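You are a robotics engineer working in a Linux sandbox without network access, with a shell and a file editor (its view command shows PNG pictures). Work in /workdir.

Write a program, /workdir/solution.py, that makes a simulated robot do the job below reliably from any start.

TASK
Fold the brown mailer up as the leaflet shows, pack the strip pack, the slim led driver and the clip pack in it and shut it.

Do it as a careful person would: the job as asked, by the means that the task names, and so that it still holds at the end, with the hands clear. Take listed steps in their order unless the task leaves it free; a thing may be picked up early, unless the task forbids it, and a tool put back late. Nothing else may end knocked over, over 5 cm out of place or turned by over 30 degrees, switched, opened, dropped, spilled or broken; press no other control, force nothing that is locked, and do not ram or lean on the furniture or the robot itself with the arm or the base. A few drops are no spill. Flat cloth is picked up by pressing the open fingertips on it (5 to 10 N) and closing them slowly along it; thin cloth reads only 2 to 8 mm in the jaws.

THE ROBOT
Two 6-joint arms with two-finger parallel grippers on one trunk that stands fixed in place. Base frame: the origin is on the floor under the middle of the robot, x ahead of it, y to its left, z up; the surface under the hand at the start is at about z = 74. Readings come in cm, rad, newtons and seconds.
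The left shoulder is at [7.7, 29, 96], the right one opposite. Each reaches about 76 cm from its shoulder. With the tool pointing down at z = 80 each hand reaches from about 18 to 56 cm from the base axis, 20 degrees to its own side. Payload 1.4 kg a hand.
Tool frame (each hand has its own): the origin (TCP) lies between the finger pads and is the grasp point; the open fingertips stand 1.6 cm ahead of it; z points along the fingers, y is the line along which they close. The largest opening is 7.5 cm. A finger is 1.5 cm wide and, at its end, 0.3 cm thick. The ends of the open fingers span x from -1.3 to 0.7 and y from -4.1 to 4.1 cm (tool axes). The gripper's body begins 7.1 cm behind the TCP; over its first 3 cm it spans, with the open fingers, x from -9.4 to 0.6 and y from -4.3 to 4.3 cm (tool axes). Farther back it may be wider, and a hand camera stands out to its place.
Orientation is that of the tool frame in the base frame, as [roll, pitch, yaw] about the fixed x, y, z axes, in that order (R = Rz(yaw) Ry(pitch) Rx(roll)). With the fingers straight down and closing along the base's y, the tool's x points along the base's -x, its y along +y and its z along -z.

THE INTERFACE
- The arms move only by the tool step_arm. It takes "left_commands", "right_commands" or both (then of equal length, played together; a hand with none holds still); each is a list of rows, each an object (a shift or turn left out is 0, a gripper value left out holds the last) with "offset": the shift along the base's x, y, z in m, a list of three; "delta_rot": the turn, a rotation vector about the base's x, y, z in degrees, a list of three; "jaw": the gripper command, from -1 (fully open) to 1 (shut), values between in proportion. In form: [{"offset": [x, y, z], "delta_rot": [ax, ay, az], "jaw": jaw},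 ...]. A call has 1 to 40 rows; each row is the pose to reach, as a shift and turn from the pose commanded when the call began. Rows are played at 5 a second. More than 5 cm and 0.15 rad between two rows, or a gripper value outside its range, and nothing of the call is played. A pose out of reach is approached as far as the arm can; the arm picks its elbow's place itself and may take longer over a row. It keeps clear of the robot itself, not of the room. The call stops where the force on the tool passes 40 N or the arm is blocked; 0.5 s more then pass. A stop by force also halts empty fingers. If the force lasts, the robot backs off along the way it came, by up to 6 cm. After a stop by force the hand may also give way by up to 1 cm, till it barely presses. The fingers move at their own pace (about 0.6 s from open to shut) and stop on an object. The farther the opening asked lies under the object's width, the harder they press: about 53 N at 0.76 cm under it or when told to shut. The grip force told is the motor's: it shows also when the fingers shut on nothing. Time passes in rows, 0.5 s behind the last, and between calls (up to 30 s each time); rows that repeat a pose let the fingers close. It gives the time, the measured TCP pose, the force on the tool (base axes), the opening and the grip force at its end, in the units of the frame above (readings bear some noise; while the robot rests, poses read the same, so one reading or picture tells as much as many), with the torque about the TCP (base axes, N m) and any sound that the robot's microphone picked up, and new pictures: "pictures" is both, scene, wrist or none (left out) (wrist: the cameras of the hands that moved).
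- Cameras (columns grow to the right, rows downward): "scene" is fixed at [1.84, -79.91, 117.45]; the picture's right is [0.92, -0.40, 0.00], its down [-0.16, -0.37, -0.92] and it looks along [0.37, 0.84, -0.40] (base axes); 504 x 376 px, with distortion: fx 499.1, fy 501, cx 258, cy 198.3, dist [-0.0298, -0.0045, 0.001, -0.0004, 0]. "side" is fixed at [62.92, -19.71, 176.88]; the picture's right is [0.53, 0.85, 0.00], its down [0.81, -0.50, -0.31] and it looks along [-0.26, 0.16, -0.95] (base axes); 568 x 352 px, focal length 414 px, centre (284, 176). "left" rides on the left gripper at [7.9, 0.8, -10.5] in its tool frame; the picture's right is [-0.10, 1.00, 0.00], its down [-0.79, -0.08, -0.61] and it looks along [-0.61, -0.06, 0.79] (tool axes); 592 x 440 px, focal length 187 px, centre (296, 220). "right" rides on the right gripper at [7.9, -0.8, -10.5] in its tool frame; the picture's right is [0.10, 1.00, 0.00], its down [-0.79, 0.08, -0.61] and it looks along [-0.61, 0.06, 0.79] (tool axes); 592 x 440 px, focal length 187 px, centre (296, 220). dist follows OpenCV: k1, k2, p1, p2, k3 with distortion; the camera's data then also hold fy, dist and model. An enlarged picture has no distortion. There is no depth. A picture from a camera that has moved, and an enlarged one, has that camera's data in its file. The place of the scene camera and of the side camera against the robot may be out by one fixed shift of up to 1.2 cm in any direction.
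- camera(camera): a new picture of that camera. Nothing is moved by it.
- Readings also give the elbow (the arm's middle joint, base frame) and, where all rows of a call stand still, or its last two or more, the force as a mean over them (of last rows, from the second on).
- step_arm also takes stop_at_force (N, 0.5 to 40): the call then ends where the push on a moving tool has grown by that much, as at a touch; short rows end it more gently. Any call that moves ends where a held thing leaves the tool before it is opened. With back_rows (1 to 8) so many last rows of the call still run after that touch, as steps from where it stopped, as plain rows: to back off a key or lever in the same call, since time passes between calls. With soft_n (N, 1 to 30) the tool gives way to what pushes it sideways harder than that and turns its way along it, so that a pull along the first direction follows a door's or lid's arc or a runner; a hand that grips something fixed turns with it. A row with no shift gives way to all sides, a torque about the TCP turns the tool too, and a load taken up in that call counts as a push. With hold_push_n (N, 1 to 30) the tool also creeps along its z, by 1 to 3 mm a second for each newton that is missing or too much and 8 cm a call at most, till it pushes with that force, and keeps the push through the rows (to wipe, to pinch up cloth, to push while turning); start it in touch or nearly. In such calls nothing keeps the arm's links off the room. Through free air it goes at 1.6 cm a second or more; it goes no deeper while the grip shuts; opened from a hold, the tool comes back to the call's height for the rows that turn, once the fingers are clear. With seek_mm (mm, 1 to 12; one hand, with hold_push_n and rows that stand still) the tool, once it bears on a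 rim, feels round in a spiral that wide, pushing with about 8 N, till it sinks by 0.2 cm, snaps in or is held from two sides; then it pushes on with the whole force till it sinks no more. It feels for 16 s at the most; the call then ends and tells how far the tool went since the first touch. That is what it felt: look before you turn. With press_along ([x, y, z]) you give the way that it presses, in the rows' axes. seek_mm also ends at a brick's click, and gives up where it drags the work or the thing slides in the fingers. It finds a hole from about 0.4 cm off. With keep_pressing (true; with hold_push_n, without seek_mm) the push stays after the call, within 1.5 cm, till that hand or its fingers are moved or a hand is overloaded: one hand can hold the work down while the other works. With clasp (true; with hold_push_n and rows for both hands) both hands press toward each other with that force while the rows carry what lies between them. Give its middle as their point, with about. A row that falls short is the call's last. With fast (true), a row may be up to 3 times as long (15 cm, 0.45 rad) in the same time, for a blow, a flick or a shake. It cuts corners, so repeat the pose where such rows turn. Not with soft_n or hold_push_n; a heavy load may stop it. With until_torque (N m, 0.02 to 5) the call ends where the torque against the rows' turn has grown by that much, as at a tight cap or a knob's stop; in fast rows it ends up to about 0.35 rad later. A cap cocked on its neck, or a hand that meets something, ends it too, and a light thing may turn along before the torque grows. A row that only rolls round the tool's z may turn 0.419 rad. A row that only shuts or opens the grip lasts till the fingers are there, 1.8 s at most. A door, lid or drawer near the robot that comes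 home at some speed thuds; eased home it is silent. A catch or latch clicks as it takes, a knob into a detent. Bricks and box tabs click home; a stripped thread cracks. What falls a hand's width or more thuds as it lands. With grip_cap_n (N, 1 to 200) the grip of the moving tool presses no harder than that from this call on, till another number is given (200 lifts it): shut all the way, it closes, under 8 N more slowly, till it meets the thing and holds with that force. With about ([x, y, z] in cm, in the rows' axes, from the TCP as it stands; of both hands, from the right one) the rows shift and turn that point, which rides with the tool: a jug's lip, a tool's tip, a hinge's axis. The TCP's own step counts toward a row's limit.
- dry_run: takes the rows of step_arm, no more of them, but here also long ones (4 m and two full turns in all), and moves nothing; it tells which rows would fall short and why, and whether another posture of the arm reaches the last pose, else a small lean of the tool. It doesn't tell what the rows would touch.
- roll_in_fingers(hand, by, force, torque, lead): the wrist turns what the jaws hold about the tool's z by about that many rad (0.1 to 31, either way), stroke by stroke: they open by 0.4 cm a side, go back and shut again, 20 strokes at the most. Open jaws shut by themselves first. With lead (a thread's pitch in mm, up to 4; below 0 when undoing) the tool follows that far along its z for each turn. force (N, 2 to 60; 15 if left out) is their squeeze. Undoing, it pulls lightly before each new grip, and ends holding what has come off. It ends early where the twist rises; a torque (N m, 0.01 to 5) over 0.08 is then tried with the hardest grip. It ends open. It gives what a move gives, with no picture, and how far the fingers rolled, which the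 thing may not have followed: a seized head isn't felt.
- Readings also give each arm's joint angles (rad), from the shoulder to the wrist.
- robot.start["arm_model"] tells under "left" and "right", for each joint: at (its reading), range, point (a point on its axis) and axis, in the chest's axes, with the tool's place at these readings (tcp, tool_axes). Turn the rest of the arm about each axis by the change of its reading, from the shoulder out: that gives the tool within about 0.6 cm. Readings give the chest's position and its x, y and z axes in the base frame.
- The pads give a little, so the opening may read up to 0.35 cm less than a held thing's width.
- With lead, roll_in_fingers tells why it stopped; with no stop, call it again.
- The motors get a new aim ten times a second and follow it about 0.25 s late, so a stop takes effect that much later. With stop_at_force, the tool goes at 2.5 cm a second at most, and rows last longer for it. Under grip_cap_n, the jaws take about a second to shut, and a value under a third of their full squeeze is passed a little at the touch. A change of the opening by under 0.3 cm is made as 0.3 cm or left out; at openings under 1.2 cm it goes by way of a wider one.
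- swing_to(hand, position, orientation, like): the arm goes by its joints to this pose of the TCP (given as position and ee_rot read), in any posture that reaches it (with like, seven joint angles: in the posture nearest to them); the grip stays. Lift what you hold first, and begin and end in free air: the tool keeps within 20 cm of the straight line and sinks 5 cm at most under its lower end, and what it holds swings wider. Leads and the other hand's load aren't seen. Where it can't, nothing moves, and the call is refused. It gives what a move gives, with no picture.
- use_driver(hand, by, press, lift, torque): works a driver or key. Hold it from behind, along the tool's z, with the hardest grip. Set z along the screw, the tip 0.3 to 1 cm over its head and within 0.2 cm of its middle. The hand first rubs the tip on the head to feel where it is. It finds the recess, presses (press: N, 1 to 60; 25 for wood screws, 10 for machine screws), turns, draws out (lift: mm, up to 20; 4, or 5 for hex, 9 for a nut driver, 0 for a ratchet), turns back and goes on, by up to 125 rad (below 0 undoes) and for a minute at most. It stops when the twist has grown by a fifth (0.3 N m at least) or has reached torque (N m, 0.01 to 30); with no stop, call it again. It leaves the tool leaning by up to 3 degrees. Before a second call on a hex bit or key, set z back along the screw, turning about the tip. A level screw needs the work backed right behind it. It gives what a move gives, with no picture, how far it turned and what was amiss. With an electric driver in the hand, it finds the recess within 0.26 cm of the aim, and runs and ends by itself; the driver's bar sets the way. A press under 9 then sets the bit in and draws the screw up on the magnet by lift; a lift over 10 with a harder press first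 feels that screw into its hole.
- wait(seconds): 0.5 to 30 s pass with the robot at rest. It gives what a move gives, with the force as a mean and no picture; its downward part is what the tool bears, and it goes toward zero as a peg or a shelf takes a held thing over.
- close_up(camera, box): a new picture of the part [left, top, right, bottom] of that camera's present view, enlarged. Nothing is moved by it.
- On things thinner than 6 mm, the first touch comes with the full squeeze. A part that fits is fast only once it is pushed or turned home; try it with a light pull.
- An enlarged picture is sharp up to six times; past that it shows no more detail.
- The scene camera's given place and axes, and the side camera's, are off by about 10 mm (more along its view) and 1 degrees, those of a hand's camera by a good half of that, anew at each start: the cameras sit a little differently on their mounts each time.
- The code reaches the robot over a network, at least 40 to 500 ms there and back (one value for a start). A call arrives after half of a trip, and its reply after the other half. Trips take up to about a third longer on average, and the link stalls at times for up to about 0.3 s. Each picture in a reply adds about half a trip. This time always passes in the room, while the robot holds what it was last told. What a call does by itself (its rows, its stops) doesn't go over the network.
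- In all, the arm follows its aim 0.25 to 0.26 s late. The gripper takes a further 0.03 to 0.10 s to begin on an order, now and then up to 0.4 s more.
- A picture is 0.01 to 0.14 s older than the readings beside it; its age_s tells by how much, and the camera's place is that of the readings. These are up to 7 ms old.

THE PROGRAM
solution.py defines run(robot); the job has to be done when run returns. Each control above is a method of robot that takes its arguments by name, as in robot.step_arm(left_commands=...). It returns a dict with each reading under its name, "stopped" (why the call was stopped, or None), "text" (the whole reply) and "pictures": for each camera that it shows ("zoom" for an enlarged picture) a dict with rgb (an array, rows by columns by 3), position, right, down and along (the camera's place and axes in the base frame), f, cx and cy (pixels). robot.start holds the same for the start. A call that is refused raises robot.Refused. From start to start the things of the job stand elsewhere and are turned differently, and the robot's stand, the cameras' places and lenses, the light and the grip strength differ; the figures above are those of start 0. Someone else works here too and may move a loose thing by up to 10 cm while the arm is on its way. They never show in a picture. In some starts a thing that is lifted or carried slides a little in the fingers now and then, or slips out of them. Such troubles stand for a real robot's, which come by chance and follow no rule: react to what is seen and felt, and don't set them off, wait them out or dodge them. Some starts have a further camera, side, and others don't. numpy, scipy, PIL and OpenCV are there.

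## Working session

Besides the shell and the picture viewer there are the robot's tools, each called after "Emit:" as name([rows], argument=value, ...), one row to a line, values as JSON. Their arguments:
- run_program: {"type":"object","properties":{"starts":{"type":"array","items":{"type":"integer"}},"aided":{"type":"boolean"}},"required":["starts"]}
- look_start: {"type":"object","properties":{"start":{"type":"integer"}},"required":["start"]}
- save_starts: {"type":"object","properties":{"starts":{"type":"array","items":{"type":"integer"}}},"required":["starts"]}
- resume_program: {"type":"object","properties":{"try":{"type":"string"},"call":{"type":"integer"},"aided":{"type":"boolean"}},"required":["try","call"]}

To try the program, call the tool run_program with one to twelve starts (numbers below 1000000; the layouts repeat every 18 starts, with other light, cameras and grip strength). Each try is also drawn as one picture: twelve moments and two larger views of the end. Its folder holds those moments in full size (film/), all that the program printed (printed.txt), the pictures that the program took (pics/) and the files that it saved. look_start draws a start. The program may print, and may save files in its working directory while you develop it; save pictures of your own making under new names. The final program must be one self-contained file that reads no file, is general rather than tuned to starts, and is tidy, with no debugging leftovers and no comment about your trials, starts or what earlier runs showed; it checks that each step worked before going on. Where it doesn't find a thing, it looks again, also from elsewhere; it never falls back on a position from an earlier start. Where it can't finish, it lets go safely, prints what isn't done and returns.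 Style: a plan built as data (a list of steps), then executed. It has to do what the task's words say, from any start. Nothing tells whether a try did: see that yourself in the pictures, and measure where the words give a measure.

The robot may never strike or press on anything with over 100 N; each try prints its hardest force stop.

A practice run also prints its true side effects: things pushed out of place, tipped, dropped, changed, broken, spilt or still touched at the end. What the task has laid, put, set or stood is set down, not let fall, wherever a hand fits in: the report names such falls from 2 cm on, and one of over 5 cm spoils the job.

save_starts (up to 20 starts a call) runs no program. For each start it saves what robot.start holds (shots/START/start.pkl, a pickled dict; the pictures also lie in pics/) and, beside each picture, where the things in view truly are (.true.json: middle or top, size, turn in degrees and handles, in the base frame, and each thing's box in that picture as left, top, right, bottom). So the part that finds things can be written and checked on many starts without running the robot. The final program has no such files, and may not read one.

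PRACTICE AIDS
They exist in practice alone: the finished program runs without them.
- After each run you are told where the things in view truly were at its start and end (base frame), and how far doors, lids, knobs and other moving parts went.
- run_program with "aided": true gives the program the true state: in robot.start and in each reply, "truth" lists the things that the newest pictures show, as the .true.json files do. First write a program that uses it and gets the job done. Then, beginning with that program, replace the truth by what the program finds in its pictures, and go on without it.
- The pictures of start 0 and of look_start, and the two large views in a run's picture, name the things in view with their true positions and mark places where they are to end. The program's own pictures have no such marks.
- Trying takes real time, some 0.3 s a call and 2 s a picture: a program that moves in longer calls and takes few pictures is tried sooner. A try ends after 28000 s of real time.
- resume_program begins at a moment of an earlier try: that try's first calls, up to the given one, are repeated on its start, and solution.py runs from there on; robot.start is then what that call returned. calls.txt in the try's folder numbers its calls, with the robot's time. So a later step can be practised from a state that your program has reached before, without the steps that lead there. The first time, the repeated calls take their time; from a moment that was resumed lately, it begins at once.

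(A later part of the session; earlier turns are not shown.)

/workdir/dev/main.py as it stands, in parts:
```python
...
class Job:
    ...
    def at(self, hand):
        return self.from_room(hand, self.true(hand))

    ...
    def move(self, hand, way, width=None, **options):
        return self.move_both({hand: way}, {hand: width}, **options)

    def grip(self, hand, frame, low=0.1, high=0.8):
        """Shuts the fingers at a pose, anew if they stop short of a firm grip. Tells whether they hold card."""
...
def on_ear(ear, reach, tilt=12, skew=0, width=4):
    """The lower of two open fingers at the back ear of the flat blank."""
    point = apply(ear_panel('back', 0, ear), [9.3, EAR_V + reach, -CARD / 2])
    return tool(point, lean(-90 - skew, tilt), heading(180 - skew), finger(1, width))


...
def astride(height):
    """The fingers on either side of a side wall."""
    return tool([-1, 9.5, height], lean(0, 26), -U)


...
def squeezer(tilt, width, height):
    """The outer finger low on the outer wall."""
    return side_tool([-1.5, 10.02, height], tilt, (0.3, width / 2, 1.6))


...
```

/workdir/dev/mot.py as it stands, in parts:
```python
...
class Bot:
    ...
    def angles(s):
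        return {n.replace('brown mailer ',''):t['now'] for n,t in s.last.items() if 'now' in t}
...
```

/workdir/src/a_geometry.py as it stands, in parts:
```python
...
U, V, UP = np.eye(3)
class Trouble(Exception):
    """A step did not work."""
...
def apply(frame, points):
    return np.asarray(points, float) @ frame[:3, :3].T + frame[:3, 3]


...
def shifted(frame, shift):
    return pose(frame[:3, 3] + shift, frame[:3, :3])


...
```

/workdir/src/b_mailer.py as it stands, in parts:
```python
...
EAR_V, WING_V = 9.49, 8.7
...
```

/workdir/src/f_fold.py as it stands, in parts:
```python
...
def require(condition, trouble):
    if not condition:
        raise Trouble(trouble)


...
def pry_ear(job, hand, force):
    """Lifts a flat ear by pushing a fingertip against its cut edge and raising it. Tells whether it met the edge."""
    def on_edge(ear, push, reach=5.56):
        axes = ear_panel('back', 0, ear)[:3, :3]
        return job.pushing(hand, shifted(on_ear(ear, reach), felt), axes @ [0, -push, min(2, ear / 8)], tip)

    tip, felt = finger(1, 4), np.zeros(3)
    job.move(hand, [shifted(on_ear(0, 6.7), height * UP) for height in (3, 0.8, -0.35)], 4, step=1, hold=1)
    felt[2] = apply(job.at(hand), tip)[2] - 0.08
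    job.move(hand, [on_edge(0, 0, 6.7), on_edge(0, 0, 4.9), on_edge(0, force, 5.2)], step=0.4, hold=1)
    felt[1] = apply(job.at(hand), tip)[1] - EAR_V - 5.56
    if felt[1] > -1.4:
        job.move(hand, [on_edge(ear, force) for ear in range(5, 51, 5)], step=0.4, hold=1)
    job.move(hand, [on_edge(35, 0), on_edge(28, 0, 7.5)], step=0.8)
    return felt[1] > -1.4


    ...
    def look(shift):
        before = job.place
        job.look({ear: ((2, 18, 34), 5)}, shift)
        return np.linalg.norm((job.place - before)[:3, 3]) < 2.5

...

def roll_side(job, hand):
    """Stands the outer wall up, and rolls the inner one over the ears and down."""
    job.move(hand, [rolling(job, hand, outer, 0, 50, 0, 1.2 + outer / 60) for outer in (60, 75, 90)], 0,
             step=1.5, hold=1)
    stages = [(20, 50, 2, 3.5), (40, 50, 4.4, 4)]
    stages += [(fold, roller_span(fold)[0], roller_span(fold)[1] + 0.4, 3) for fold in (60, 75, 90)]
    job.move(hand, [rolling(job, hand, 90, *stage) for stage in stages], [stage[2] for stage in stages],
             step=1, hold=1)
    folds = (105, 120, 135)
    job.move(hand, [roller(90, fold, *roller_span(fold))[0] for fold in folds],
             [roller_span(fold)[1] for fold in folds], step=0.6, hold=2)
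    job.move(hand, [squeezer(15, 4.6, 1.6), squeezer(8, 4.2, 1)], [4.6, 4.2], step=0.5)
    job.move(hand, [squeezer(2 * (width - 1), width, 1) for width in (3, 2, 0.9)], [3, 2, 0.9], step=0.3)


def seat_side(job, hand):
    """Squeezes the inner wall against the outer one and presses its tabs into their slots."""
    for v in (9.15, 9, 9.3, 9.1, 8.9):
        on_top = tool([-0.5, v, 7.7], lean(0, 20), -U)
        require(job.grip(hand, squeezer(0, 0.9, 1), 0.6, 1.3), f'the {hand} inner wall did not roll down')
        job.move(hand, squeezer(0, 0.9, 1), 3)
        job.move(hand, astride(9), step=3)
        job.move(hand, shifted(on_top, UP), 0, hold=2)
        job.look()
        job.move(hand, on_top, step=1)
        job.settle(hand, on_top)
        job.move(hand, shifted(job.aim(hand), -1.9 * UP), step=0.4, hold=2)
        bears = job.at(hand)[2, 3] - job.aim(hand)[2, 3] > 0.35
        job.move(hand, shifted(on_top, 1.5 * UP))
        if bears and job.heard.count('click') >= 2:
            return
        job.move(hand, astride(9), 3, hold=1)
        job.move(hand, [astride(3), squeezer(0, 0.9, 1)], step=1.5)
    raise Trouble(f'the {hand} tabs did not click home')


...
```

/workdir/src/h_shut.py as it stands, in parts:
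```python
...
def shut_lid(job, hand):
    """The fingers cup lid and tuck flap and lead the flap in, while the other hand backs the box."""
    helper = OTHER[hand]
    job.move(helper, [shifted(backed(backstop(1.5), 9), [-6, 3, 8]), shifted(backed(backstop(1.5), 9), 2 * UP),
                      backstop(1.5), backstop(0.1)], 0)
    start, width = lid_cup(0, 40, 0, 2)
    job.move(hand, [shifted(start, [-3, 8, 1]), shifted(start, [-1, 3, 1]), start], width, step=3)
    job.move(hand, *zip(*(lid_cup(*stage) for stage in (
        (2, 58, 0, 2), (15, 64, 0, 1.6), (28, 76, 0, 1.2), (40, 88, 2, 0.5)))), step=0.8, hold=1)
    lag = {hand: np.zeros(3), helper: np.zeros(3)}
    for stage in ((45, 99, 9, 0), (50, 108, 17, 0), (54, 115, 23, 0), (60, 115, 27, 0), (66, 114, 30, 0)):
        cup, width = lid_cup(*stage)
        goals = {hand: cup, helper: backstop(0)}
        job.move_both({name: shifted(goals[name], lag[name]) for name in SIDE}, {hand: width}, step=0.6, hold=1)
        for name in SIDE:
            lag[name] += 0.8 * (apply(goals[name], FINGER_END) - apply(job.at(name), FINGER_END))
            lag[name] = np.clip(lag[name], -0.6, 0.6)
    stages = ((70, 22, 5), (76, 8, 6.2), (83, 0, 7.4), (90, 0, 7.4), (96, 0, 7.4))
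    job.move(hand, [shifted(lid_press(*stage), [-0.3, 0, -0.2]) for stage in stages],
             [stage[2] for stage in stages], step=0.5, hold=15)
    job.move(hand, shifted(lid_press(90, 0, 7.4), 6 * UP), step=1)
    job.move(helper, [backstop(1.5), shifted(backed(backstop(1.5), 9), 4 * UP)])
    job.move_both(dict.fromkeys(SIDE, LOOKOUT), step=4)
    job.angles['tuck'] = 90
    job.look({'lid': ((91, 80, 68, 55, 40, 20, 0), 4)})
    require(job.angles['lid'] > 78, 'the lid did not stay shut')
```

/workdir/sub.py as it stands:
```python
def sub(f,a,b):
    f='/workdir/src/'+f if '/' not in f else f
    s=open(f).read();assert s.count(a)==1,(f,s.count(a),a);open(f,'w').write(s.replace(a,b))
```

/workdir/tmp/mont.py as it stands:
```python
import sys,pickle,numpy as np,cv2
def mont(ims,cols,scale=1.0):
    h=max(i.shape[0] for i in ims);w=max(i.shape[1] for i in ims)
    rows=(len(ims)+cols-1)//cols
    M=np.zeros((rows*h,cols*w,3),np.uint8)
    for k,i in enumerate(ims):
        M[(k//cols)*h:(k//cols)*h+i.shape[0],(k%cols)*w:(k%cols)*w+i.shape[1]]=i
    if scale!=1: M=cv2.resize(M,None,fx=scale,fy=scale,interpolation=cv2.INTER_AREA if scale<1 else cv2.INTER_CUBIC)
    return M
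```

```bash
cd /workdir && for r in $(ls -d runs/08[0-9]_* runs/079_*); do n=$(basename $r); [ -f $r/log.txt ] || continue; grep -h "roll_side\|seat_side" $r/log.txt | grep -v "dry_run\|LOOK" | awk -v n=$n '/roll_side/{k++; if (k%5==4) a=$0; if (k%5==0) {b=$0; want=1; next}} /seat_side.*grip/{if(want){print n, a " | " b " | " $0; want=0}}' | sed 's/roll_side:[0-9]*//g; s/seat_side:[0-9]*\/grip:[0-9]*//; s/#[0-9]* [0-9]*s *//g; s/ \(st\|sl\|cl\)\[[^]]*\]//g; s/ box\[[^]]*\]//g; s/[LR]\(top\|inner\|outer\)/\1/g; s/ [LR][fb]e=[0-9]*//g' | cut -c1-250; done
```

```text
080_start1 R[-0.8 7.8 1.5] lag[0.5 -0.1 0.1] F[-2 3 3] w4.10 inner=51 | R[-0.9 9.3 1.2] lag[0.4 -0.3 0.1] F[-2 3 1] w0.94 top=71 inner=109 | R[-0.8 9.4 1.2] lag[0.5 -0.2 0.1] F[-3 2 4] w0.86 
080_start1 L[-0.9 8.0 1.6] lag[0.4 0.0 0.2] F[-3 1 4] w4.10 inner=49 | L[-1.0 9.4 1.4] lag[0.3 -0.2 0.3] F[-1 2 4] w0.94 top=75 inner=105 | L[-0.9 9.5 1.3] lag[0.4 -0.1 0.2] F[-2 1 6] w0.86 
080_start11 R[-0.8 7.7 1.7] lag[0.5 -0.2 0.3] F[-1 2 4] w4.14 inner=47 | R[-1.0 9.5 1.2] lag[0.3 -0.1 0.1] F[2 -2 3] w0.96 top=80 inner=100 | R[-1.0 9.4 1.2] lag[0.3 -0.2 0.1] F[3 -2 1] w0.87 
080_start11 L[-0.9 7.8 1.7] lag[0.4 -0.1 0.3] F[-2 2 4] w4.11 inner=48 | L[-1.2 9.6 1.2] lag[0.1 0.1 0.1] F[-1 2 3] w0.93 top=71 inner=109 | L[-1.2 9.7 1.2] lag[0.1 0.1 0.1] F[2 -0 6] w0.84 
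080_start16 R[-0.8 7.6 1.8] lag[0.5 -0.4 0.4] F[-3 3 4] w4.10 inner=46 | R[-0.7 9.1 1.5] lag[0.6 -0.4 0.4] F[-1 1 7] w0.94 top=74 inner=106 | R[-0.7 9.2 1.5] lag[0.6 -0.3 0.4] F[-4 1 10] w0.86 
080_start16 L[-0.9 7.8 1.5] lag[0.4 -0.1 0.1] F[-2 2 3] w4.09 inner=50 | L[-1.0 9.5 1.3] lag[0.3 -0.1 0.2] F[-3 2 3] w0.91 top=75 inner=105 | L[-1.1 9.6 1.2] lag[0.2 -0.0 0.1] F[0 -0 4] w0.85 top=81 inner=99
081_start12 R[-0.9 7.7 1.6] lag[0.4 -0.2 0.2] F[-2 2 2] w4.05 inner=48 | R[-0.9 9.2 1.3] lag[0.4 -0.3 0.2] F[-3 2 6] w0.93 top=73 inner=107 | R[-0.8 9.3 1.3] lag[0.5 -0.3 0.2] F[-2 1 4] w0.85 
081_start12 L[-0.9 7.9 1.6] lag[0.4 -0.1 0.2] F[-2 4 3] w4.03 inner=50 | L[-1.1 9.5 1.2] lag[0.2 -0.1 0.1] F[0 -1 3] w0.93 inner=100 top=80 | L[-1.1 9.6 1.1] lag[0.2 0.0 0.0] F[1 -1 4] w0.85 
081_start5 R[-0.8 7.8 1.6] lag[0.5 -0.1 0.2] F[0 1 2] w4.10 inner=49 | R[-0.8 9.2 1.3] lag[0.5 -0.4 0.2] F[-2 2 5] w1.05 top=70 inner=108 | R[-0.8 9.3 1.3] lag[0.5 -0.3 0.2] F[-2 1 6] w0.86 top=75 inner=105
081_start5 L[-0.9 8.1 1.6] lag[0.4 0.1 0.2] F[-2 2 3] w4.06 inner=49 | L[-1.1 9.6 1.2] lag[0.2 0.1 0.1] F[-2 2 3] w0.94 top=81 inner=99 | L[-1.1 9.7 1.2] lag[0.2 0.1 0.1] F[2 -1 3] w0.86 
081_start8 R[-0.9 7.8 1.6] lag[0.4 -0.2 0.2] F[-2 3 2] w4.03 inner=49 | R[-1.0 9.4 1.2] lag[0.3 -0.2 0.1] F[1 -3 2] w0.92 top=75 inner=105 | R[-1.0 9.4 1.3] lag[0.3 -0.1 0.2] F[3 -3 2] w0.85 
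081_start8 L[-1.0 7.9 1.6] lag[0.3 -0.1 0.3] F[-4 3 3] w3.91 inner=50 | L[-1.0 9.3 1.5] lag[0.3 -0.2 0.4] F[-3 2 4] w0.94 inner=108 top=72 | L[-1.0 9.4 1.5] lag[0.3 -0.2 0.4] F[2 -1 5] w0.85 
082_start10 R[-0.9 7.9 1.6] lag[0.4 -0.1 0.2] F[-1 1 2] w4.20 inner=50 | R[-1.1 9.4 1.2] lag[0.2 -0.1 0.1] F[3 -2 2] w0.94 top=81 inner=99 | R[-1.1 9.5 1.2] lag[0.2 -0.1 0.1] F[1 -1 3] w0.86 
083_start10 R[-0.8 7.9 1.6] lag[0.5 -0.1 0.2] F[-2 3 2] w4.20 inner=49 | R[-1.0 9.5 1.3] lag[0.3 -0.0 0.2] F[2 -1 5] w0.84 top=70 inner=110 | R[-1.0 9.5 1.3] lag[0.3 -0.0 0.2] F[4 -1 4] w0.84 
084_start13 R[-1.1 7.8 1.5] lag[0.2 -0.1 0.1] F[-2 1 3] w4.18 inner=49 | R[-1.0 9.3 1.2] lag[0.3 -0.3 0.1] F[-2 1 7] w0.91 top=76 inner=104 | R[-1.0 9.4 1.2] lag[0.4 -0.2 0.1] F[-1 -0 5] w0.84 
084_start13 L[-0.9 7.9 1.6] lag[0.4 -0.1 0.2] F[-3 2 3] w4.18 inner=49 | L[-0.9 9.4 1.3] lag[0.4 -0.1 0.2] F[-2 2 5] w0.91 top=79 inner=102 | L[-1.0 9.4 1.3] lag[0.4 -0.1 0.2] F[-2 2 5] w0.84 
084_start15 R[-0.9 7.7 1.7] lag[0.4 -0.2 0.3] F[-2 2 3] w4.09 inner=47 | R[-0.9 8.6 1.4] lag[0.4 -1.0 0.3] F[-3 8 8] w2.34 top=92 inner=71 | R[-0.9 8.6 1.4] lag[0.4 -0.9 0.3] F[-3 5 8] w2.21 top=89 inner=76
084_start17 R[-0.9 7.9 1.7] lag[0.4 -0.1 0.3] F[-1 2 4] w4.20 inner=48 | R[-0.8 9.3 1.4] lag[0.5 -0.2 0.3] F[-3 2 5] w1.00 top=69 inner=110 | R[-0.9 9.4 1.3] lag[0.4 -0.2 0.3] F[-2 2 7] w0.84 top=74 inner=106
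084_start17 L[-0.9 7.9 1.7] lag[0.4 -0.1 0.3] F[3 0 3] w4.08 inner=49 | L[-1.2 9.4 1.2] lag[0.1 -0.1 0.1] F[-4 2 6] w0.92 inner=100 top=80 | L[-1.2 9.5 1.3] lag[0.1 -0.1 0.2] F[-3 2 2] w0.84 
084_start21 R[-0.9 7.9 1.6] lag[0.4 -0.1 0.2] F[-2 3 4] w4.08 inner=46 | R[-0.9 9.4 1.4] lag[0.4 -0.2 0.3] F[2 -1 6] w0.92 top=73 inner=107 | R[-0.9 9.4 1.3] lag[0.4 -0.2 0.3] F[2 -1 6] w0.84 
084_start21 L[-1.0 7.9 1.7] lag[0.3 -0.1 0.3] F[-1 3 4] w4.10 inner=48 | L[-1.2 9.6 1.2] lag[0.1 0.0 0.1] F[-3 1 1] w0.94 top=80 inner=100 | L[-1.2 9.6 1.2] lag[0.1 0.1 0.1] F[2 -2 3] w0.84 
084_start22 R[-0.9 7.8 1.5] lag[0.4 -0.1 0.1] F[-2 4 4] w4.05 inner=49 | R[-1.2 9.7 1.1] lag[0.1 0.1 0.0] F[2 -1 0] w0.93 top=81 inner=100 | R[-1.2 9.7 1.1] lag[0.1 0.1 0.0] F[2 -2 1] w0.83 
084_start22 L[-0.9 7.8 1.8] lag[0.4 -0.1 0.4] F[-3 3 2] w4.10 inner=49 | L[-1.1 9.5 1.2] lag[0.2 -0.1 0.1] F[1 -1 1] w0.93 top=80 inner=100 | L[-1.0 9.6 1.2] lag[0.3 0.0 0.1] F[3 -2 1] w0.83 
084_start24 R[-1.1 7.5 1.5] lag[0.2 -0.4 0.1] F[-2 2 3] w4.20 inner=48 | R[-1.2 9.6 1.1] lag[0.1 0.0 0.0] F[4 -3 -1] w0.86 outer=90 top=80 inner=100 | R[-1.2 9.5 1.1] lag[0.1 -0.0 -0.0] F[1 0 0] w0.86 
084_start24 L[-0.9 7.8 1.6] lag[0.4 -0.1 0.2] F[-2 3 4] w4.08 inner=49 | L[-0.9 9.3 1.4] lag[0.4 -0.3 0.3] F[-3 3 4] w0.91 top=72 inner=108 | L[-1.0 9.3 1.4] lag[0.3 -0.3 0.3] F[-1 2 5] w0.84 
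084_start25 R[-0.9 7.7 1.7] lag[0.4 -0.2 0.3] F[-2 2 4] w4.06 inner=48 | R[-1.0 9.1 1.5] lag[0.3 -0.5 0.4] F[1 -0 7] w0.99 top=69 inner=110 | R[-0.9 9.2 1.4] lag[0.4 -0.3 0.4] F[-0 -0 8] w0.84 top=72 inner=108
084_start25 L[-0.9 8.0 1.5] lag[0.4 0.1 0.1] F[-2 3 3] w4.06 inner=48 | L[-1.0 9.5 1.3] lag[0.3 -0.1 0.2] F[-1 1 6] w0.93 inner=106 top=74 | L[-0.9 9.6 1.3] lag[0.4 0.0 0.2] F[2 -1 7] w0.87 
```

```bash
cd /workdir && sed -n 1,215p dev/harness.py; cat build.py; cat dev/vw.py
```

```text
# ---- development harness: logging, truth, resume, data set
import builtins, os, pickle, sys, time, traceback, zlib


def log(*a):
    with open('log.txt', 'a') as f: builtins.print(*a, file=f)


def fmt(a, n=1): return '[' + ' '.join('%.*f' % (n, x) for x in np.ravel(a)) + ']'


def short(n): return n.replace('left ', 'L').replace('right ', 'R').replace('front ear', 'fe').replace('back ear', 'be')


def panel_name(n):
    return n[13:].replace('wall top', 'top').replace(' wall', '').replace('lid wing', 'wing').replace(' flap', '')


class H:
    n = 0; truth = {}; fresh = {}; gauge = np.eye(4); title = ''; shown = {}; looks = 0; views = []; box = None


def true_place():
    T = H.fresh
    m = H.truth.get('brown mailer')
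    ref = {'front wall': (-5.9, 0), 'back wall': (5.9, 0), 'left outer wall': (0, 9.84), 'right outer wall': (0, -9.84)}
    A, Q = [], []
    if 'brown mailer' in T: A.append((0, 0)); Q.append(m['centre'][:2])
    for k, p in ref.items():
        if 'brown mailer ' + k in T: A.append(p); Q.append(T['brown mailer ' + k]['pivot'][:2])
    if m is None or not A or (len(A) < 2 and 'brown mailer' not in T): return H.box
    A = np.array(A) @ [1, 1j]; Q = np.array(Q) @ [1, 1j]
    z = np.sum((Q - Q.mean()) * np.conj(A - A.mean())) + (20 if 'brown mailer' in T else 0) * np.exp(1j * np.radians(m['yaw'] + 90))
    a = np.angle(z); c = Q.mean() - A.mean() * np.exp(1j * a)
    if m['tilt'] > 3 and 'brown mailer back wall' in T:
        c = np.array(T['brown mailer back wall']['pivot'][:2]) @ [1, 1j] - 5.9 * np.exp(1j * a)
    H.box = flat(c.real, c.imag, np.degrees(a))
    return H.box


def true_angles():
    A = {panel_name(k): t['now'] for k, t in H.truth.items() if k.startswith('brown mailer ') and 'now' in t}
    if 'brown mailer' in H.truth: A['base'] = H.truth['brown mailer']['tilt']
    return A


def xyz(P): return [P[0, 3], P[1, 3], yaw_of(P)]


def note(reply):
    if 'truth' in reply:
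        H.fresh = {t['name']: t for t in reply['truth']}
        H.truth.update(H.fresh)


def where():
    s = [f for f in traceback.extract_stack() if f.name not in (
        'where', 'h_travel', 'h_look', 'move', 'move_both', 'run', '<module>', 'h_run') and 'solution' in f.filename or 'main.py' in f.filename and f.name not in ('move', 'move_both')]
    return '/'.join('%s:%d' % (f.name, f.lineno) for f in s[-2:]) if s[-1].name in ('grip', 'let_go', 'settle', 'release', 'bend') else '%s:%d' % (s[-1].name, s[-1].lineno)


_call, _travel, _look, _view = Job.call, Job.travel, Job.look, Job.view


def h_call(job, control, **k):
    H.n += 1
    reply = _call(job, control, **k)
    note(reply)
    if control == 'camera': H.picture = reply['pictures'][k['camera']]
    odd = [l for l in reply['text'].split('\n') if l.strip() and not l.startswith(('clock', 'left_', 'right_', 'chest', 'left joints', 'right joints', 'stops so far'))]
    if odd and control not in ('camera', 'close_up'): log('   !! #%d' % H.n, control, str(odd)[:330])
    return reply


def changes():
    out = []
    A = true_angles()
    for k, v in A.items():
        if abs(v - H.shown.get(k, 0)) >= 1.5: out.append('%s=%.0f' % (short(k), v)); H.shown[k] = v
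    for k in THINGS:
        if k in H.truth:
            t = H.truth[k]; p = np.r_[t['centre'], t['yaw'], t['tilt']]
            if k not in H.shown or np.abs((p - H.shown[k]) / [1, 1, 1, 10, 10]).max() > .25: out.append('%s%s' % (k[:2], fmt(p))); H.shown[k] = p
    return ' '.join(out)


def h_travel(job, ways, widths=None, **k):
    try:
        return _travel(job, ways, widths, **k)
    finally:
        out = ['#%d %.0fs' % (H.n, job.reading['clock']), where()]
        for hand in ways:
            p = apply(job.at(hand), FINGER_END)
            F = job.place[:3, :3].T @ job.reading.get(hand + '_mean force', job.reading[hand + '_force']) * [1, SIDE[hand], 1]
            out += [hand[0].upper() + fmt(p), 'lag' + fmt(p - apply(job.aim(hand), FINGER_END)), 'F' + fmt(F, 0), 'w%.2f' % job.width(hand)]
        if H.truth and true_place() is not None:
            e = xyz(inverse(job.place) @ H.gauge @ H.box)
            if np.abs(np.array(e) / [1, 1, 5]).max() > .25: out.append('box' + fmt(e))
            out.append(changes())
        log(*out)


def h_view(job, hand):
    view = _view(job, hand)
    p = dict(H.picture); p['rgb'] = cv2.imencode('.png', np.ascontiguousarray(p['rgb']))[1]
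    H.views.append(dict(hand=hand, picture=p, pose=view.pose, hand_pose=job.true(hand), width=job.width(hand), read=job.read(hand),
                        truth=dict(H.truth), fresh=list(H.fresh), gauge=H.gauge, where=where(), n=H.n, title=H.title))
    with open('views.pkl', 'ab') as f: pickle.dump(H.views[-1], f)
    return view


def h_look(job, *a, **k):
    H.views = []; before = (job.place.copy(), dict(job.angles)); t0 = time.process_time(); spot = where()
    try:
        return _look(job, *a, **k)
    finally:
        doubts = (a[0] if a else k.get('doubts')) or {}
        out = ['  LOOK', spot, '%.1fs' % (time.process_time() - t0)]
        if H.truth and true_place() is not None:
            P, A = H.gauge @ H.box, true_angles()
            e = xyz(inverse(job.place) @ P)
            out += ['err' + fmt(e, 2)] + ['%s %.0f/%.0f' % (short(n), job.angles[n], A.get(n, np.nan)) for n in doubts]
            with open('looks.pkl', 'ab') as f: pickle.dump(dict(where=spot, title=H.title, n=[v['n'] for v in H.views], before=before, args=(a, k), place=P, angles=A, got=(job.place, dict(job.angles))), f)
            if not OPT.get('fix'):
                if np.abs(np.array(e) / [1, 1, 6]).max() > .55 or any(n in A and abs(job.angles[n] - A[n]) > (4 if n in ('back', 'base', 'front') else 14) for n in doubts): out.append('NOTE')
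            else:
                if np.abs(np.array(e) / [1, 1, 6]).max() > .45: out.append('FIXED place'); job.place = P
                for n, (_, doubt) in doubts.items():
                    if n in A and abs(job.angles[n] - A[n]) > (3 if n in ('back', 'base', 'front') else 6): out.append('FIXED ' + short(n)); job.angles[n] = A[n]
        else:
            out += [fmt(xyz(job.place))] + ['%s %.0f' % (short(n), job.angles[n]) for n in doubts]
        log(*out, getattr(job, 'quality', ''))


Job.call, Job.travel, Job.look, Job.view = h_call, h_travel, h_look, h_view


def probe(job, hand):
    v = job.view(hand); A = {**job.angles, **true_angles()}
    f = Fit([v], H.gauge @ true_place(), A, dict.fromkeys(PANELS, 0.01), 0.001, (1., .04))
    T = job.from_room(hand, f.cameras[0] @ inverse(job.arms[hand].mount)); R = job.at(hand)
    log('   probe', hand, 'tip seen-read', fmt(apply(T, FINGER_END) - apply(R, FINGER_END), 2), 'rot', fmt(np.degrees(rotation_vector(T[:3, :3] @ R[:3, :3].T))), f.matches, round(f.support, 2))


Job.probe = probe


def state_key(r): return np.array([r['clock'], *r['left_position'], *r['right_position']])


def save(job, number):
    job.call('wait', seconds=.5)
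    state = {k: v for k, v in job.__dict__.items() if k not in ('robot', 'reading', 'arms')}
    arms = {h: (a.given_mount, a.errors) for h, a in job.arms.items()}
    hs = {k: getattr(H, k) for k in ('n', 'truth', 'gauge', 'shown', 'box')}
    pickle.dump((number, PLAN[number][0] if number < len(PLAN) else '', state, arms, hs), open('/workdir/states2/%s.pkl' % '_'.join(map(str, state_key(job.reading))), 'wb'))
    log('=== call %d, %.0f s: %s' % (H.n, job.reading['clock'], PLAN[number][0] if number < len(PLAN) else 'END'))


def restore(robot):
    job = Job.__new__(Job); job.robot, job.reading = robot, robot.start
    num = lambda f: np.array([float(a) for a in f[:-4].split('_')])
    f = min(os.listdir('/workdir/states2'), key=lambda f: np.abs(num(f) - state_key(robot.start)).sum())
    number, title, state, arms, hs = pickle.load(open('/workdir/states2/' + f, 'rb'))
    log('resumed', f, 'off', fmt(num(f) - state_key(robot.start), 2))
    job.__dict__.update(state); job.arms = {}
    for k, v in DEFAULTS().items(): job.__dict__.setdefault(k, v)
    for h, (m, e) in arms.items(): job.arms[h] = Arm(h, m); job.arms[h].set_errors(e)
    for k, v in hs.items(): setattr(H, k, v)
    titles = [p[0] for p in PLAN]
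    return job, titles.index(OPT['at'].replace('_', ' ')) if 'at' in OPT else titles.index(title) if title in titles else number


def DEFAULTS(): return dict(packed=set(), first_hand='left')


def run(robot):
    os.makedirs('/workdir/states2', exist_ok=True)
    if robot.start['clock'] > 0: job, first = restore(robot)
    else: job, first = Job(robot), 0
    note(robot.start)
    for number in range(first, len(PLAN) + 1):
        if number > first: save(job, number)
        if number == len(PLAN): break
        H.title, step, *arguments = PLAN[number]
        if H.title.replace(' ', '_') == OPT.get('until'): break
        try:
            step(job, *arguments)
        except (Trouble, robot.Refused) as trouble:
            log('STOPPED', H.title, repr(trouble)); print('STOPPED', H.title, repr(trouble)); break
        except Exception:
            log('CRASH', traceback.format_exc()); print('CRASH', traceback.format_exc()[-600:]); break
        if number == 0:
            for h, a in job.arms.items(): log(h, 'foot', fmt(a.errors[:3]), fmt(np.degrees(a.errors[3:6])), 'joints', fmt(np.degrees(a.errors[6:12])), 'mount', fmt(a.errors[12:15], 2), fmt(np.degrees(a.errors[15:])))
            if H.truth and true_place() is not None:
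                H.gauge = job.place @ inverse(H.box); log('gauge', fmt(xyz(inverse(H.box) @ job.place), 2), 'blank', fmt(xyz(H.box)))
    if H.truth: log('final', {short(k): round(v) for k, v in true_angles().items()})
"""python3 build.py [final] [KEY=value ...]: joins src/*.py into solution.py (with the dev harness unless final)"""
import glob,sys
src=''.join(open(f).read() for f in sorted(glob.glob('/workdir/src/*.py')))
open('/workdir/dev/main.py','w').write(src)
if 'final' in sys.argv: open('/workdir/solution.py','w').write(src)
elif 'only' not in sys.argv:
    opts=dict(a.split('=',1) for a in sys.argv[1:] if '=' in a)
    open('/workdir/solution.py','w').write(src+'\n\nOPT=%r\n'%opts+open('/workdir/dev/harness.py').read())
"""offline views: load(run) -> list of dicts with 'view'; looks(run)"""
import sys,pickle,glob;sys.path.insert(0,'/workdir/dev');sys.path.insert(0,'/workdir/tmp')
import numpy as np,cv2
from main import *
from mont import mont
def stream(f):
    out=[]
    try:
        with open(f,'rb') as h:
            while True: out.append(pickle.load(h))
    except (EOFError,FileNotFoundError): return out
def rundir(r): return sorted(glob.glob('/workdir/runs/%03d_*'%r))[0] if isinstance(r,int) else r
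def mk(d):
    p=dict(d['picture']);p['rgb']=cv2.imdecode(p['rgb'],1);v=View(p);v.raw=p['rgb'];v.pose=d['pose'];v.mark_gripper(d['hand_pose'],d['width']);return v
def views(r): return stream(rundir(r)+'/views.pkl')
def looks(r):
    V={d['n']:d for d in views(r)};L=stream(rundir(r)+'/looks.pkl')
    for l in L: l['raw']=[V[n] for n in l['n']];l['run']=rundir(r).split('/')[-1]
    return L
def show(ims,cols=3,scale=1,f='/workdir/tmp/a.png'): cv2.imwrite(f,mont([np.ascontiguousarray(i[...,::-1]) for i in ims],cols,scale))
def thing_truth(d,n):
    t=d['truth'][n];return d['gauge']@flat(*t['centre'][:2],t['yaw'],t['centre'][2]-THINGS[n][0][2]/2)
```

```bash
cd /workdir && cat src/c_vision.py
```

```text
# ----------------------------------------------------------------------------------- seeing

CARD_HUE = 0.24
FINGER_CORNER = (0.42, 0.16, 1.6)  # the corner of a fingertip that the hand's camera sees foremost


class View:
    """A picture of a hand's camera, with its colours balanced on the grey gripper."""

    def __init__(self, picture):
        left, _, right = np.linalg.svd(np.stack([picture['right'], picture['down'], picture['along']], 1))
        self.pose = pose(picture['position'], left @ right)
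        self.focus, self.centre = picture['f'], np.array([picture['cx'], picture['cy']]) - 0.5
        rgb = picture['rgb'].astype(np.float32)
        column = int(self.centre[0])
        grey = rgb[-35:, column - 25:column + 25].mean((0, 1))
        self.rgb = rgb * (grey.mean() / grey)
        self.light = self.rgb.mean(2)
        self.warmth = self.rgb[..., 0] - self.rgb[..., 2]
        self.hue = self.warmth / (self.light + 8)
        self.gripper = np.zeros_like(self.light)

    def pixels(self, points, camera=None):
        seen = apply(inverse(self.pose if camera is None else camera), points)
        return self.focus * seen[..., :2] / np.maximum(seen[..., 2:], 0.5) + self.centre

    def on_level(self, pixels, height):
        rays = np.c_[(pixels - self.centre) / self.focus, np.ones(len(pixels))] @ self.pose[:3, :3].T
        return self.pose[:3, 3] + rays * ((height - self.pose[2, 3]) / np.minimum(rays[:, 2:], -0.05))

    def mark_gripper(self, hand_pose, width):
        """Notes which pixels the hand itself covers."""
        parts = [[(x, y, z) for x in (-9.6, 0.9) for y in (-4.7, 4.7) for z in (-6.2, -13)]]
        for sign in (-1, 1):
            parts.append([(x, sign * (width / 2 + y), z) for x, thick, z in (
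                (-0.6, 0.4, 1.8), (0.8, 0.4, 1.8), (-9.6, 2.7, -5), (0.8, 2.7, -5), (0.8, 2.7, -6.6))
                for y in (-0.1, thick)])
        for part in parts:
            corners = self.pixels(apply(hand_pose, part)).round().astype(np.int32)
            cv2.fillConvexPoly(self.gripper, cv2.convexHull(corners), 1)


def sample(image, pixels):
    """An image's values at a table of pixel positions; not a number outside of it."""
    pixels = pixels.astype(np.float32)
    return cv2.remap(image, pixels[..., 0], pixels[..., 1], cv2.INTER_LINEAR, borderValue=np.nan)


def draw_blank():
    """A map of the flat blank at 10 cells a cm: the number of the panel, or -1."""
    chart = np.full((700, 700), -1, np.int32)
    for number, (*_, outline) in enumerate(PANELS.values()):
        cv2.fillPoly(chart, [(outline[:, ::-1] * 10 + 350).round().astype(np.int32)], number)
    return chart


def trace_outlines():
    """Points half a cm apart round each panel: the panel's number, the point, the way out."""
    rows = []
    for number, (*_, outline) in enumerate(PANELS.values()):
        sense = np.sign(cv2.contourArea(outline.astype(np.float32), True))
        for start, end in zip(outline, np.roll(outline, -1, 0)):
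            count, along = round(2 * np.linalg.norm(end - start)), unit(end - start)
            rows += [[number, *(start + (end - start) * (k + 0.5) / count), 0, sense * along[1], -sense * along[0], 0]
                     for k in range(count)]
    rows = np.array(rows)
    return rows[:, 0].astype(int), rows[:, 1:4], rows[:, 4:]


BLANK = draw_blank()
EDGE_PANEL, EDGE_POINT, EDGE_OUT = trace_outlines()
# For each crease, the edge points that turn with it.
TURNS_WITH = {name: EDGE_PANEL == number for number, name in enumerate(PANELS)}
for _name in reversed(PANELS):
    if PANELS[_name][0]:
        TURNS_WITH[PANELS[_name][0]] = TURNS_WITH[PANELS[_name][0]] | TURNS_WITH[_name]


def panel_at(points):
    cells = np.clip(np.round(points[..., :2] * 10 + 350), 0, 699).astype(int)
    return BLANK[cells[..., 0], cells[..., 1]]


def first_hit(frames, eye, points):
    """Where the rays from the eye first meet a panel, as a share of the way to their points."""
    start = np.einsum('pij,pi->pj', frames[:, :3, :3], eye - frames[:, :3, 3])[:, None]
    rays = (points - eye) @ frames[:, :3, :3]
    share = -start[..., 2] / np.where(np.abs(rays[..., 2]) < 1e-6, 1e-6, rays[..., 2])
    hit = (share > 0) & (panel_at(start + share[..., None] * rays) == np.arange(len(frames))[:, None])
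    return np.where(hit, share, np.inf).min(0)


class Contour:
    """The edges of the mailer that a camera should see against the room."""

    def __init__(self, view, camera, frames):
        eye, axes = camera[:3, 3], frames[EDGE_PANEL, :3, :3]
        points = np.einsum('nij,nj->ni', axes, EDGE_POINT) + frames[EDGE_PANEL, :3, 3]
        out, normal = np.einsum('nij,nj->ni', axes, EDGE_OUT), axes[..., 2]
        distance = np.linalg.norm(eye - points, axis=1)
        facing = np.sum((eye - points) * normal, 1) / distance
        across = np.cross(points - eye, np.cross(normal, out))
        across *= (np.sign(np.sum(across * out, 1)) / np.linalg.norm(across, axis=1))[:, None]
        seen = (np.abs(facing) > 0.15) & (apply(inverse(camera), points)[:, 2] > 2)
        seen &= first_hit(frames, eye, points - 0.2 * out) > 0.99
        for gap in (0.3, 0.7):
            seen &= np.isinf(first_hit(frames, eye, points + gap * across))
        points = points + CARD / 2 * np.sign(facing)[:, None] * normal
        pixels = view.pixels(points, camera)
        seen &= sample(view.gripper, pixels[None])[0] == 0
        self.index, self.points, self.pixels = np.nonzero(seen)[0], points[seen], pixels[seen]
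        along = view.pixels(self.points + 0.01 * np.cross(normal, out)[seen], camera) - self.pixels
        self.normals = along[:, ::-1] * [1, -1] / np.linalg.norm(along, axis=1, keepdims=True)
        outward = view.pixels(self.points + 0.01 * across[seen], camera) - self.pixels
        self.normals *= np.sign(np.sum(outward * self.normals, 1))[:, None]
        # How many pixels an edge moves outward for each cm that its point moves.
        slope = -np.sum(self.normals * (self.pixels - view.centre), 1)
        depth = apply(inverse(camera), self.points)[:, 2:]
        self.gradient = np.c_[view.focus * self.normals, slope] / depth @ camera[:3, :3].T

    def turning(self, point, axis):
        return np.sum(self.gradient * np.cross(axis, self.points - point), 1)

    def search(self, view, reach):
        """How far outward the card ends in the picture at each point; not a number where it doesn't."""
        steps = np.arange(-np.ceil(reach.max()) - 3, np.ceil(reach.max()) + 3.1, 0.5)
        line = self.pixels[:, None] + steps[:, None] * self.normals[:, None]
        warmth, light, hue, gripper = (sample(image, line) for image in (view.warmth, view.light, view.hue, view.gripper))
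        inner, outer, steps = np.s_[:, :-12], np.s_[:, 12:], steps[6:-6]
        fits = (hue[inner] > CARD_HUE) & (hue[outer] < hue[inner] - 0.17) & (light[outer] > 0.4 * light[inner])
        fits &= (gripper[outer] == 0) & (np.abs(steps) <= reach[:, None])
        drop = np.nan_to_num(warmth[:, 4:-8] - warmth[:, 8:-4])
        best = np.clip((fits * drop * np.exp(-0.5 * (steps / reach[:, None]) ** 2)).argmax(1), 1, len(steps) - 2)
        before, peak, after = (drop[np.arange(len(best)), best + k] for k in (-1, 0, 1))
        fine = np.clip(0.5 * (before - after) / np.minimum(before - 2 * peak + after, -1e-6), -0.5, 0.5)
        return np.where(fits[np.arange(len(best)), best] & (peak > 7), steps[best] + fine / 2, np.nan)


class Fit:
    """The mailer's place and angles, and the cameras' poses, that bring its edges onto the pictures'."""

    def __init__(self, views, place, angles, doubts, shift, camera_doubt=(0.1, 0.004)):
        self.views, self.start = views, (place, angles)
        self.spread = np.r_[shift, shift, 3 * shift, [doubts.get(name, 0.3 if name == 'base' else 1) for name in PANELS],
                            np.tile(np.repeat(camera_doubt, 3), len(views))]
        self.set_state(np.zeros(len(self.spread)))
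        for narrowing in (1, 1, 0.6, 0.4, 0.25, 0.15, 0.08, 0.04, 0):
            self.improve(narrowing)

    def set_state(self, state):
        self.state = state
        self.place = self.start[0] @ flat(*state[:3], 0)
        self.angles = {name: self.start[1][name] + change for name, change in zip(PANELS, state[3:])}
        self.cameras = [view.pose @ twist(six) for view, six in zip(self.views, state[3 + len(PANELS):].reshape(-1, 6))]

    def improve(self, narrowing):
        frames = np.array([self.place @ panel(name, self.angles) for name in PANELS])
        slopes, misses, reaches, self.contours = [np.zeros((0, len(self.state)))], [[]], [[]], []
        for number, (view, camera) in enumerate(zip(self.views, self.cameras)):
            contour = Contour(view, camera, frames)
            if not len(contour.index):
                continue
            slope = np.zeros((len(contour.index), len(self.state)))
            slope[:, :2] = contour.gradient @ self.start[0][:3, :2]
            slope[:, 2] = contour.turning(self.place[:3, 3], np.radians(UP))
            for column, (name, (_, point, axis, _)), frame in zip(slope.T[3:], PANELS.items(), frames):
                column[:] = TURNS_WITH[name][contour.index] * contour.turning(
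                    apply(frame, point), np.radians(frame[:3, :3] @ axis))
            first = 3 + len(PANELS) + 6 * number
            slope[:, first:first + 3] = -contour.gradient @ camera[:3, :3]
            slope[:, first + 3:first + 6] = -np.transpose([contour.turning(camera[:3, 3], axis) for axis in camera[:3, :3].T])
            reach = np.clip(2.5 * narrowing * np.linalg.norm(slope * self.spread, axis=1), 3, 45)
            contour.miss = contour.search(view, reach)
            found = np.isfinite(contour.miss)
            slopes.append(slope[found]), misses.append(contour.miss[found]), reaches.append(reach[found])
            self.contours.append(contour)
        slope, miss, reach = np.concatenate(slopes), np.concatenate(misses), np.concatenate(reaches)
        change = np.zeros(len(self.state))
        for _ in range(4):
            weight = 1 / (1 + (5 * (miss - slope @ change) / reach) ** 2) / (reach / 3) ** 2
            self.information = slope.T @ (slope * weight[:, None]) + np.diag(self.spread ** -2)
            change = np.linalg.solve(self.information, slope.T @ (weight * miss) - self.state / self.spread ** 2)
        self.set_state(self.state + change)
        self.matches = int(np.sum(np.abs(miss - slope @ change) < 1.2))
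        self.support = self.matches / max(1, sum(len(contour.index) for contour in self.contours))


def fit_mailer(views, place, angles, doubts, shift):
    """The best fit from all the guesses at the angles, and from farther afield if the mailer has been moved."""
    spread = {name: doubt for name, (_, doubt) in doubts.items()}
    starts = [{**angles, **dict(zip(doubts, guesses))}
              for guesses in product(*(np.atleast_1d(guess) for guess, _ in doubts.values()))]
    fit = max((Fit(views, place, start, spread, shift) for start in starts), key=lambda fit: fit.support)
    if fit.support < 0.45:
        afield = max((Fit(views, place @ flat(u, v, yaw, 0), fit.start[1], spread, 2) for u, v, yaw in product(
            (-7, 0, 7), (-7, 0, 7), (-12, 0, 12))), key=lambda fit: fit.matches * fit.support)
        fit = afield if afield.support > 0.6 and afield.matches > 1.5 * fit.matches else fit
    return fit.place, {**angles, **{name: fit.angles[name] for name in doubts}}


def find_blank(views):
    """The rough place of the flat blank, and how well it matches."""
    grid = np.stack(np.meshgrid(np.arange(-20, 100.0), np.arange(-70, 70.0), [TABLE], indexing='ij'), -1)[:, :, 0]
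    chart = 0
    for view in views:
        pixels = view.pixels(grid)
        known = (sample(view.gripper, pixels) == 0) & (apply(inverse(view.pose), grid)[..., 2] > 2)
        chart = chart + known * np.where(sample(view.hue, pixels) > CARD_HUE, 1, -1).astype(np.float32)
    cells = np.stack(np.meshgrid(np.arange(-36, 37), np.arange(-36, 37), [0], indexing='ij'), -1)[:, :, 0]
    best = (-np.inf,)
    for yaw in range(-180, 180, 3):
        shape = (panel_at(apply(flat(0, 0, -yaw), cells)) >= 0).astype(np.float32)
        template = 2 * shape - cv2.dilate(shape, np.ones((9, 9)))
        _, score, _, (column, row) = cv2.minMaxLoc(cv2.matchTemplate(chart, template, cv2.TM_CCORR))
        best = max(best, (score / np.abs(template).sum() / len(views), *grid[row + 36, column + 36, :2], yaw))
    return flat(*best[1:]), best[0]


def find_fingertips(view, hand_pose, width):
    """The pixels of both fingertips, or None if they don't stand out."""
    found = []
    for sign in (-1, 1):
        corner = np.add(FINGER_CORNER, width / 2 * V) * [1, sign, 1]
        tip, root = view.pixels(apply(hand_pose, [corner, corner + [0, 0.2 * sign, -2.5]]))
        along = (root - tip) / 100
        across = along[::-1] * [-1, 1]
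        patch = tip + np.arange(-110, 176)[:, None, None] * along + np.arange(-110, 110)[:, None] * across
        image = sample(view.light, patch)
        dark, light = np.percentile(image[-48:], 8), np.median(image[:95])
        if not light > 1.6 * dark + 10:
            return None
        _, labels = cv2.connectedComponents((image < (dark + light) / 2).astype(np.uint8))
        rows, columns = np.nonzero(labels == np.bincount(labels[-1][labels[-1] > 0], minlength=1).argmax())
        near = (rows > rows.min() + 4) & (rows < rows.min() + 12)
        if rows.min() == 0 or not near.any():
            return None
        found.append(patch[rows.min(), round(columns[near].mean())])
    return np.array(found)


# Length, width and height; the colour channel that stands out on the thing, and by how much.
THINGS = {'strip pack': ((12.2, 3.2, 1.6), 2, 0.17), 'slim led driver': ((8.8, 3.8, 1.8), 1, 0.1),
          'clip pack': ((5.6, 4.2, 1.7), 0, 0.4)}
COMPASS = np.array([heading(azimuth)[:2] for azimuth in range(180, 540, 15)])


def corners_of(name, levels=(0, 1)):
    return np.array([(x, y, z) for x in (-0.5, 0.5) for y in (-0.5, 0.5) for z in levels]) * THINGS[name][0]


def coloured_corners(name):
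    """The packs are coloured all round, the driver only by a patch at each end of its top."""
    return corners_of(name) if 'pack' in name else corners_of(name, (1,)) * [0.95, 0.61, 1]


def patches(view, name):
    """Lists of the largest outlines of a thing's colour: where it is full, then also where glare pales it."""
    _, channel, full = THINGS[name]
    rgb = cv2.GaussianBlur(view.rgb, (0, 0), 0.6)
    lead = (rgb[..., channel] - np.delete(rgb, channel, 2).max(2)) / (view.light + 15)
    for least in (full, 0.6 * full, 0.35 * full):
        outlines, _ = cv2.findContours((lead > least).astype(np.uint8), cv2.RETR_EXTERNAL, cv2.CHAIN_APPROX_NONE)
        yield sorted((outline[:, 0].astype(float) for outline in outlines if len(outline) > 7), key=len)[-20:]


def fit_thing(view, name, pixels, posed, first, ways=COMPASS, weights=0):
    """Poses a thing so that its colour reaches as far as the pixels do, each way. Gives the miss in cm, too."""
    def misses(state):
        reach = (view.pixels(apply(posed(state), coloured_corners(name))) @ ways.T).max(0)
        return np.r_[reach - (pixels @ ways.T).max(0) - 0.2, weights * state]

    fit = least_squares(misses, first, loss='soft_l1', x_scale='jac')
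    scale = np.linalg.norm(posed(fit.x)[:3, 3] - view.pose[:3, 3]) / view.focus
    return scale * np.sqrt(np.mean(fit.fun[:len(ways)] ** 2)), fit.x


def find_thing(view, name, level=TABLE):
    """The pose of the middle of a thing's underside, or None if it isn't seen lying flat at that level."""
    size, best, least = np.ptp(coloured_corners(name), axis=0), None, 0.22
    for outlines in patches(view, name):
        for pair in combinations_with_replacement(outlines, 2):
            pixels = np.concatenate(pair)
            top = view.on_level(pixels, level + THINGS[name][0][2])
            middle, sides, yaw = cv2.minAreaRect(top[:, :2].astype(np.float32))
            if 0.8 < max(sides) / size[0] < 1.7 and 0.6 < min(sides) / size[1] < 2.2:
                for turn in (0, 90):
                    miss, state = fit_thing(view, name, pixels, lambda at: flat(*at, level), [*middle, yaw + turn])
                    if miss < least and np.linalg.norm(state[:2] - view.pose[:2, 3]) < 36:
                        best, least = flat(*state, level), miss
        if best is not None:
            return best
    return None


def find_slide(view, name, hand_pose, held):
    """How far a thing has slid and turned between the fingers, from its end that faces the camera."""
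    def posed(state):
        return hand_pose @ slid(held, *state)

    fits = [fit_thing(view, name, pixels, posed, [0, 0], COMPASS[:13], np.array([1, 0.3]))
            for outlines in patches(view, name) for pixels in outlines if len(pixels) > 50]
    miss, state = min(fits, key=lambda fit: fit[0] + 0.04 * abs(fit[1][0]), default=(np.inf, None))
    return state if miss < 0.25 else None


def slid(held, shift, turn):
    """A thing's pose in the tool's frame, after it slid along the table and turned between the fingertips."""
    thing = inverse(held)
    return hinge(np.array([0, 0, 1]), V, turn) @ shifted(thing, shift * np.cross(V, thing[:3, 2]))


def bare_table(view, points, besides):
    """Which of the points are seen to be bare table, apart from the body with the given corners."""
    colour, own = np.ptp(view.rgb, axis=2), np.zeros_like(view.light)
    cv2.fillConvexPoly(own, cv2.convexHull(view.pixels(besides).round().astype(np.int32)), 1)
    own = cv2.dilate(own, np.ones((15, 15)))
    light, colour, gripper, own = (sample(image, view.pixels(points)) for image in (view.light, colour, view.gripper, own))
    usual = np.median(light[(gripper == 0) & (own == 0) & (colour < 0.2 * light)])
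    return (own > 0) | (gripper == 0) & (np.abs(light - usual) < 0.35 * usual) & (colour < 0.2 * usual)
```

```bash
cd /workdir && cp -r src /tmp/src_084 && python3 - <<'E'
from sub import sub
sub('f_fold.py', '''    job.move(hand, [shifted(on_ear(0, 6.7), height * UP) for height in (3, 0.8, -0.35)], 4, step=1, hold=1)
    felt[2] = apply(job.at(hand), tip)[2] - 0.08
    job.move(hand, [on_edge(0, 0, 6.7), on_edge(0, 0, 4.9), on_edge(0, force, 5.2)], step=0.4, hold=1)
    felt[1] = apply(job.at(hand), tip)[1] - EAR_V - 5.56
    if felt[1] > -1.4:
        job.move(hand, [on_edge(ear, force) for ear in range(5, 51, 5)], step=0.4, hold=1)
    job.move(hand, [on_edge(35, 0), on_edge(28, 0, 7.5)], step=0.8)
    return felt[1] > -1.4
''', '''    job.move(hand, [shifted(on_ear(0, 6.7), height * UP) for height in (3, 0.6)], 4, step=1, hold=1)
    free = job.reading[hand + '_force'][2]
    for depth in np.arange(0.25, 1.4, 0.2):
        job.move(hand, shifted(on_ear(0, 6.7), -depth * UP), step=1, hold=1)
        if job.reading[hand + '_force'][2] > free + 4:
            break
    felt[2] = apply(job.at(hand), tip)[2] - 0.08
    job.move(hand, [on_edge(0, 0, 6.7), on_edge(0, 0, 4.9), on_edge(0, force, 5.2)], step=0.4, hold=1)
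    beyond = EAR_V + 5.56 - apply(job.at(hand), tip)[1]
    if beyond < 1.4:
        felt[1] = -beyond
        job.move(hand, [on_edge(ear, force) for ear in range(5, 51, 5)], step=0.4, hold=1)
    job.move(hand, [on_edge(35, 0), on_edge(28, 0, 7.5)], step=0.8)
    return beyond < 1.4
''')
sub('f_fold.py', '''    job.move(hand, [squeezer(15, 4.6, 1.6), squeezer(8, 4.2, 1)], [4.6, 4.2], step=0.5)
    job.move(hand, [squeezer(2 * (width - 1), width, 1) for width in (3, 2, 0.9)], [3, 2, 0.9], step=0.3)
''', '''    job.move(hand, squeezer(15, 4.6, 1.6), 4.6, step=0.5)


def squeeze_side(job, hand):
    """Shuts the fingers low on both walls, so that the inner one's tabs ride over the floor."""
    for height, tilt in ((1, 0), (0.6, 12), (0.8, 20), (0.4, 6)):
        job.move(hand, squeezer(8, 4.2, height), 4.2, step=0.5)
        job.move(hand, [squeezer(4, 3, height), squeezer(2, 2, height), squeezer(tilt, 0.9, height)], [3, 2, 0.9], step=0.3)
        if job.grip(hand, squeezer(0, 0.9, height), 0.6, 1.3):
            return
    raise Trouble(f'the {hand} inner wall did not roll down')
''')
sub('f_fold.py', '''    """Squeezes the inner wall against the outer one and presses its tabs into their slots."""
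''', '''    """Presses the inner wall's tabs into their slots."""
''')
sub('f_fold.py', '''        require(job.grip(hand, squeezer(0, 0.9, 1), 0.6, 1.3), f'the {hand} inner wall did not roll down')
        job.move(hand, squeezer(0, 0.9, 1), 3)
''', '''        job.move(hand, squeezer(0, 0.9, 1), 3)
''')
sub('f_fold.py', '''        job.move(hand, [astride(3), squeezer(0, 0.9, 1)], step=1.5)
    raise''', '''        job.move(hand, [astride(3), squeezer(0, 0.9, 1)], step=1.5)
        job.grip(hand, squeezer(0, 0.9, 1))
    raise''')
sub('f_fold.py', '''    roll_side(job, hand)
    job.angles.update''', '''    roll_side(job, hand)
    squeeze_side(job, hand)
    job.angles.update''')
sub('h_shut.py', '''            lag[name] = np.clip(lag[name], -0.6, 0.6)
''', '''            lag[name] = np.clip(lag[name], -0.6, 0.6)
        keep = job.place, dict(job.angles)
        job.look({'back': (90, 2), 'lid': (stage[0], 5), 'tuck': (stage[1] - 8, 8)}, 0.5)
        job.place, job.angles = keep
''')
E
python3 build.py until=hold_the_right_side
```

```text
(no output)
```

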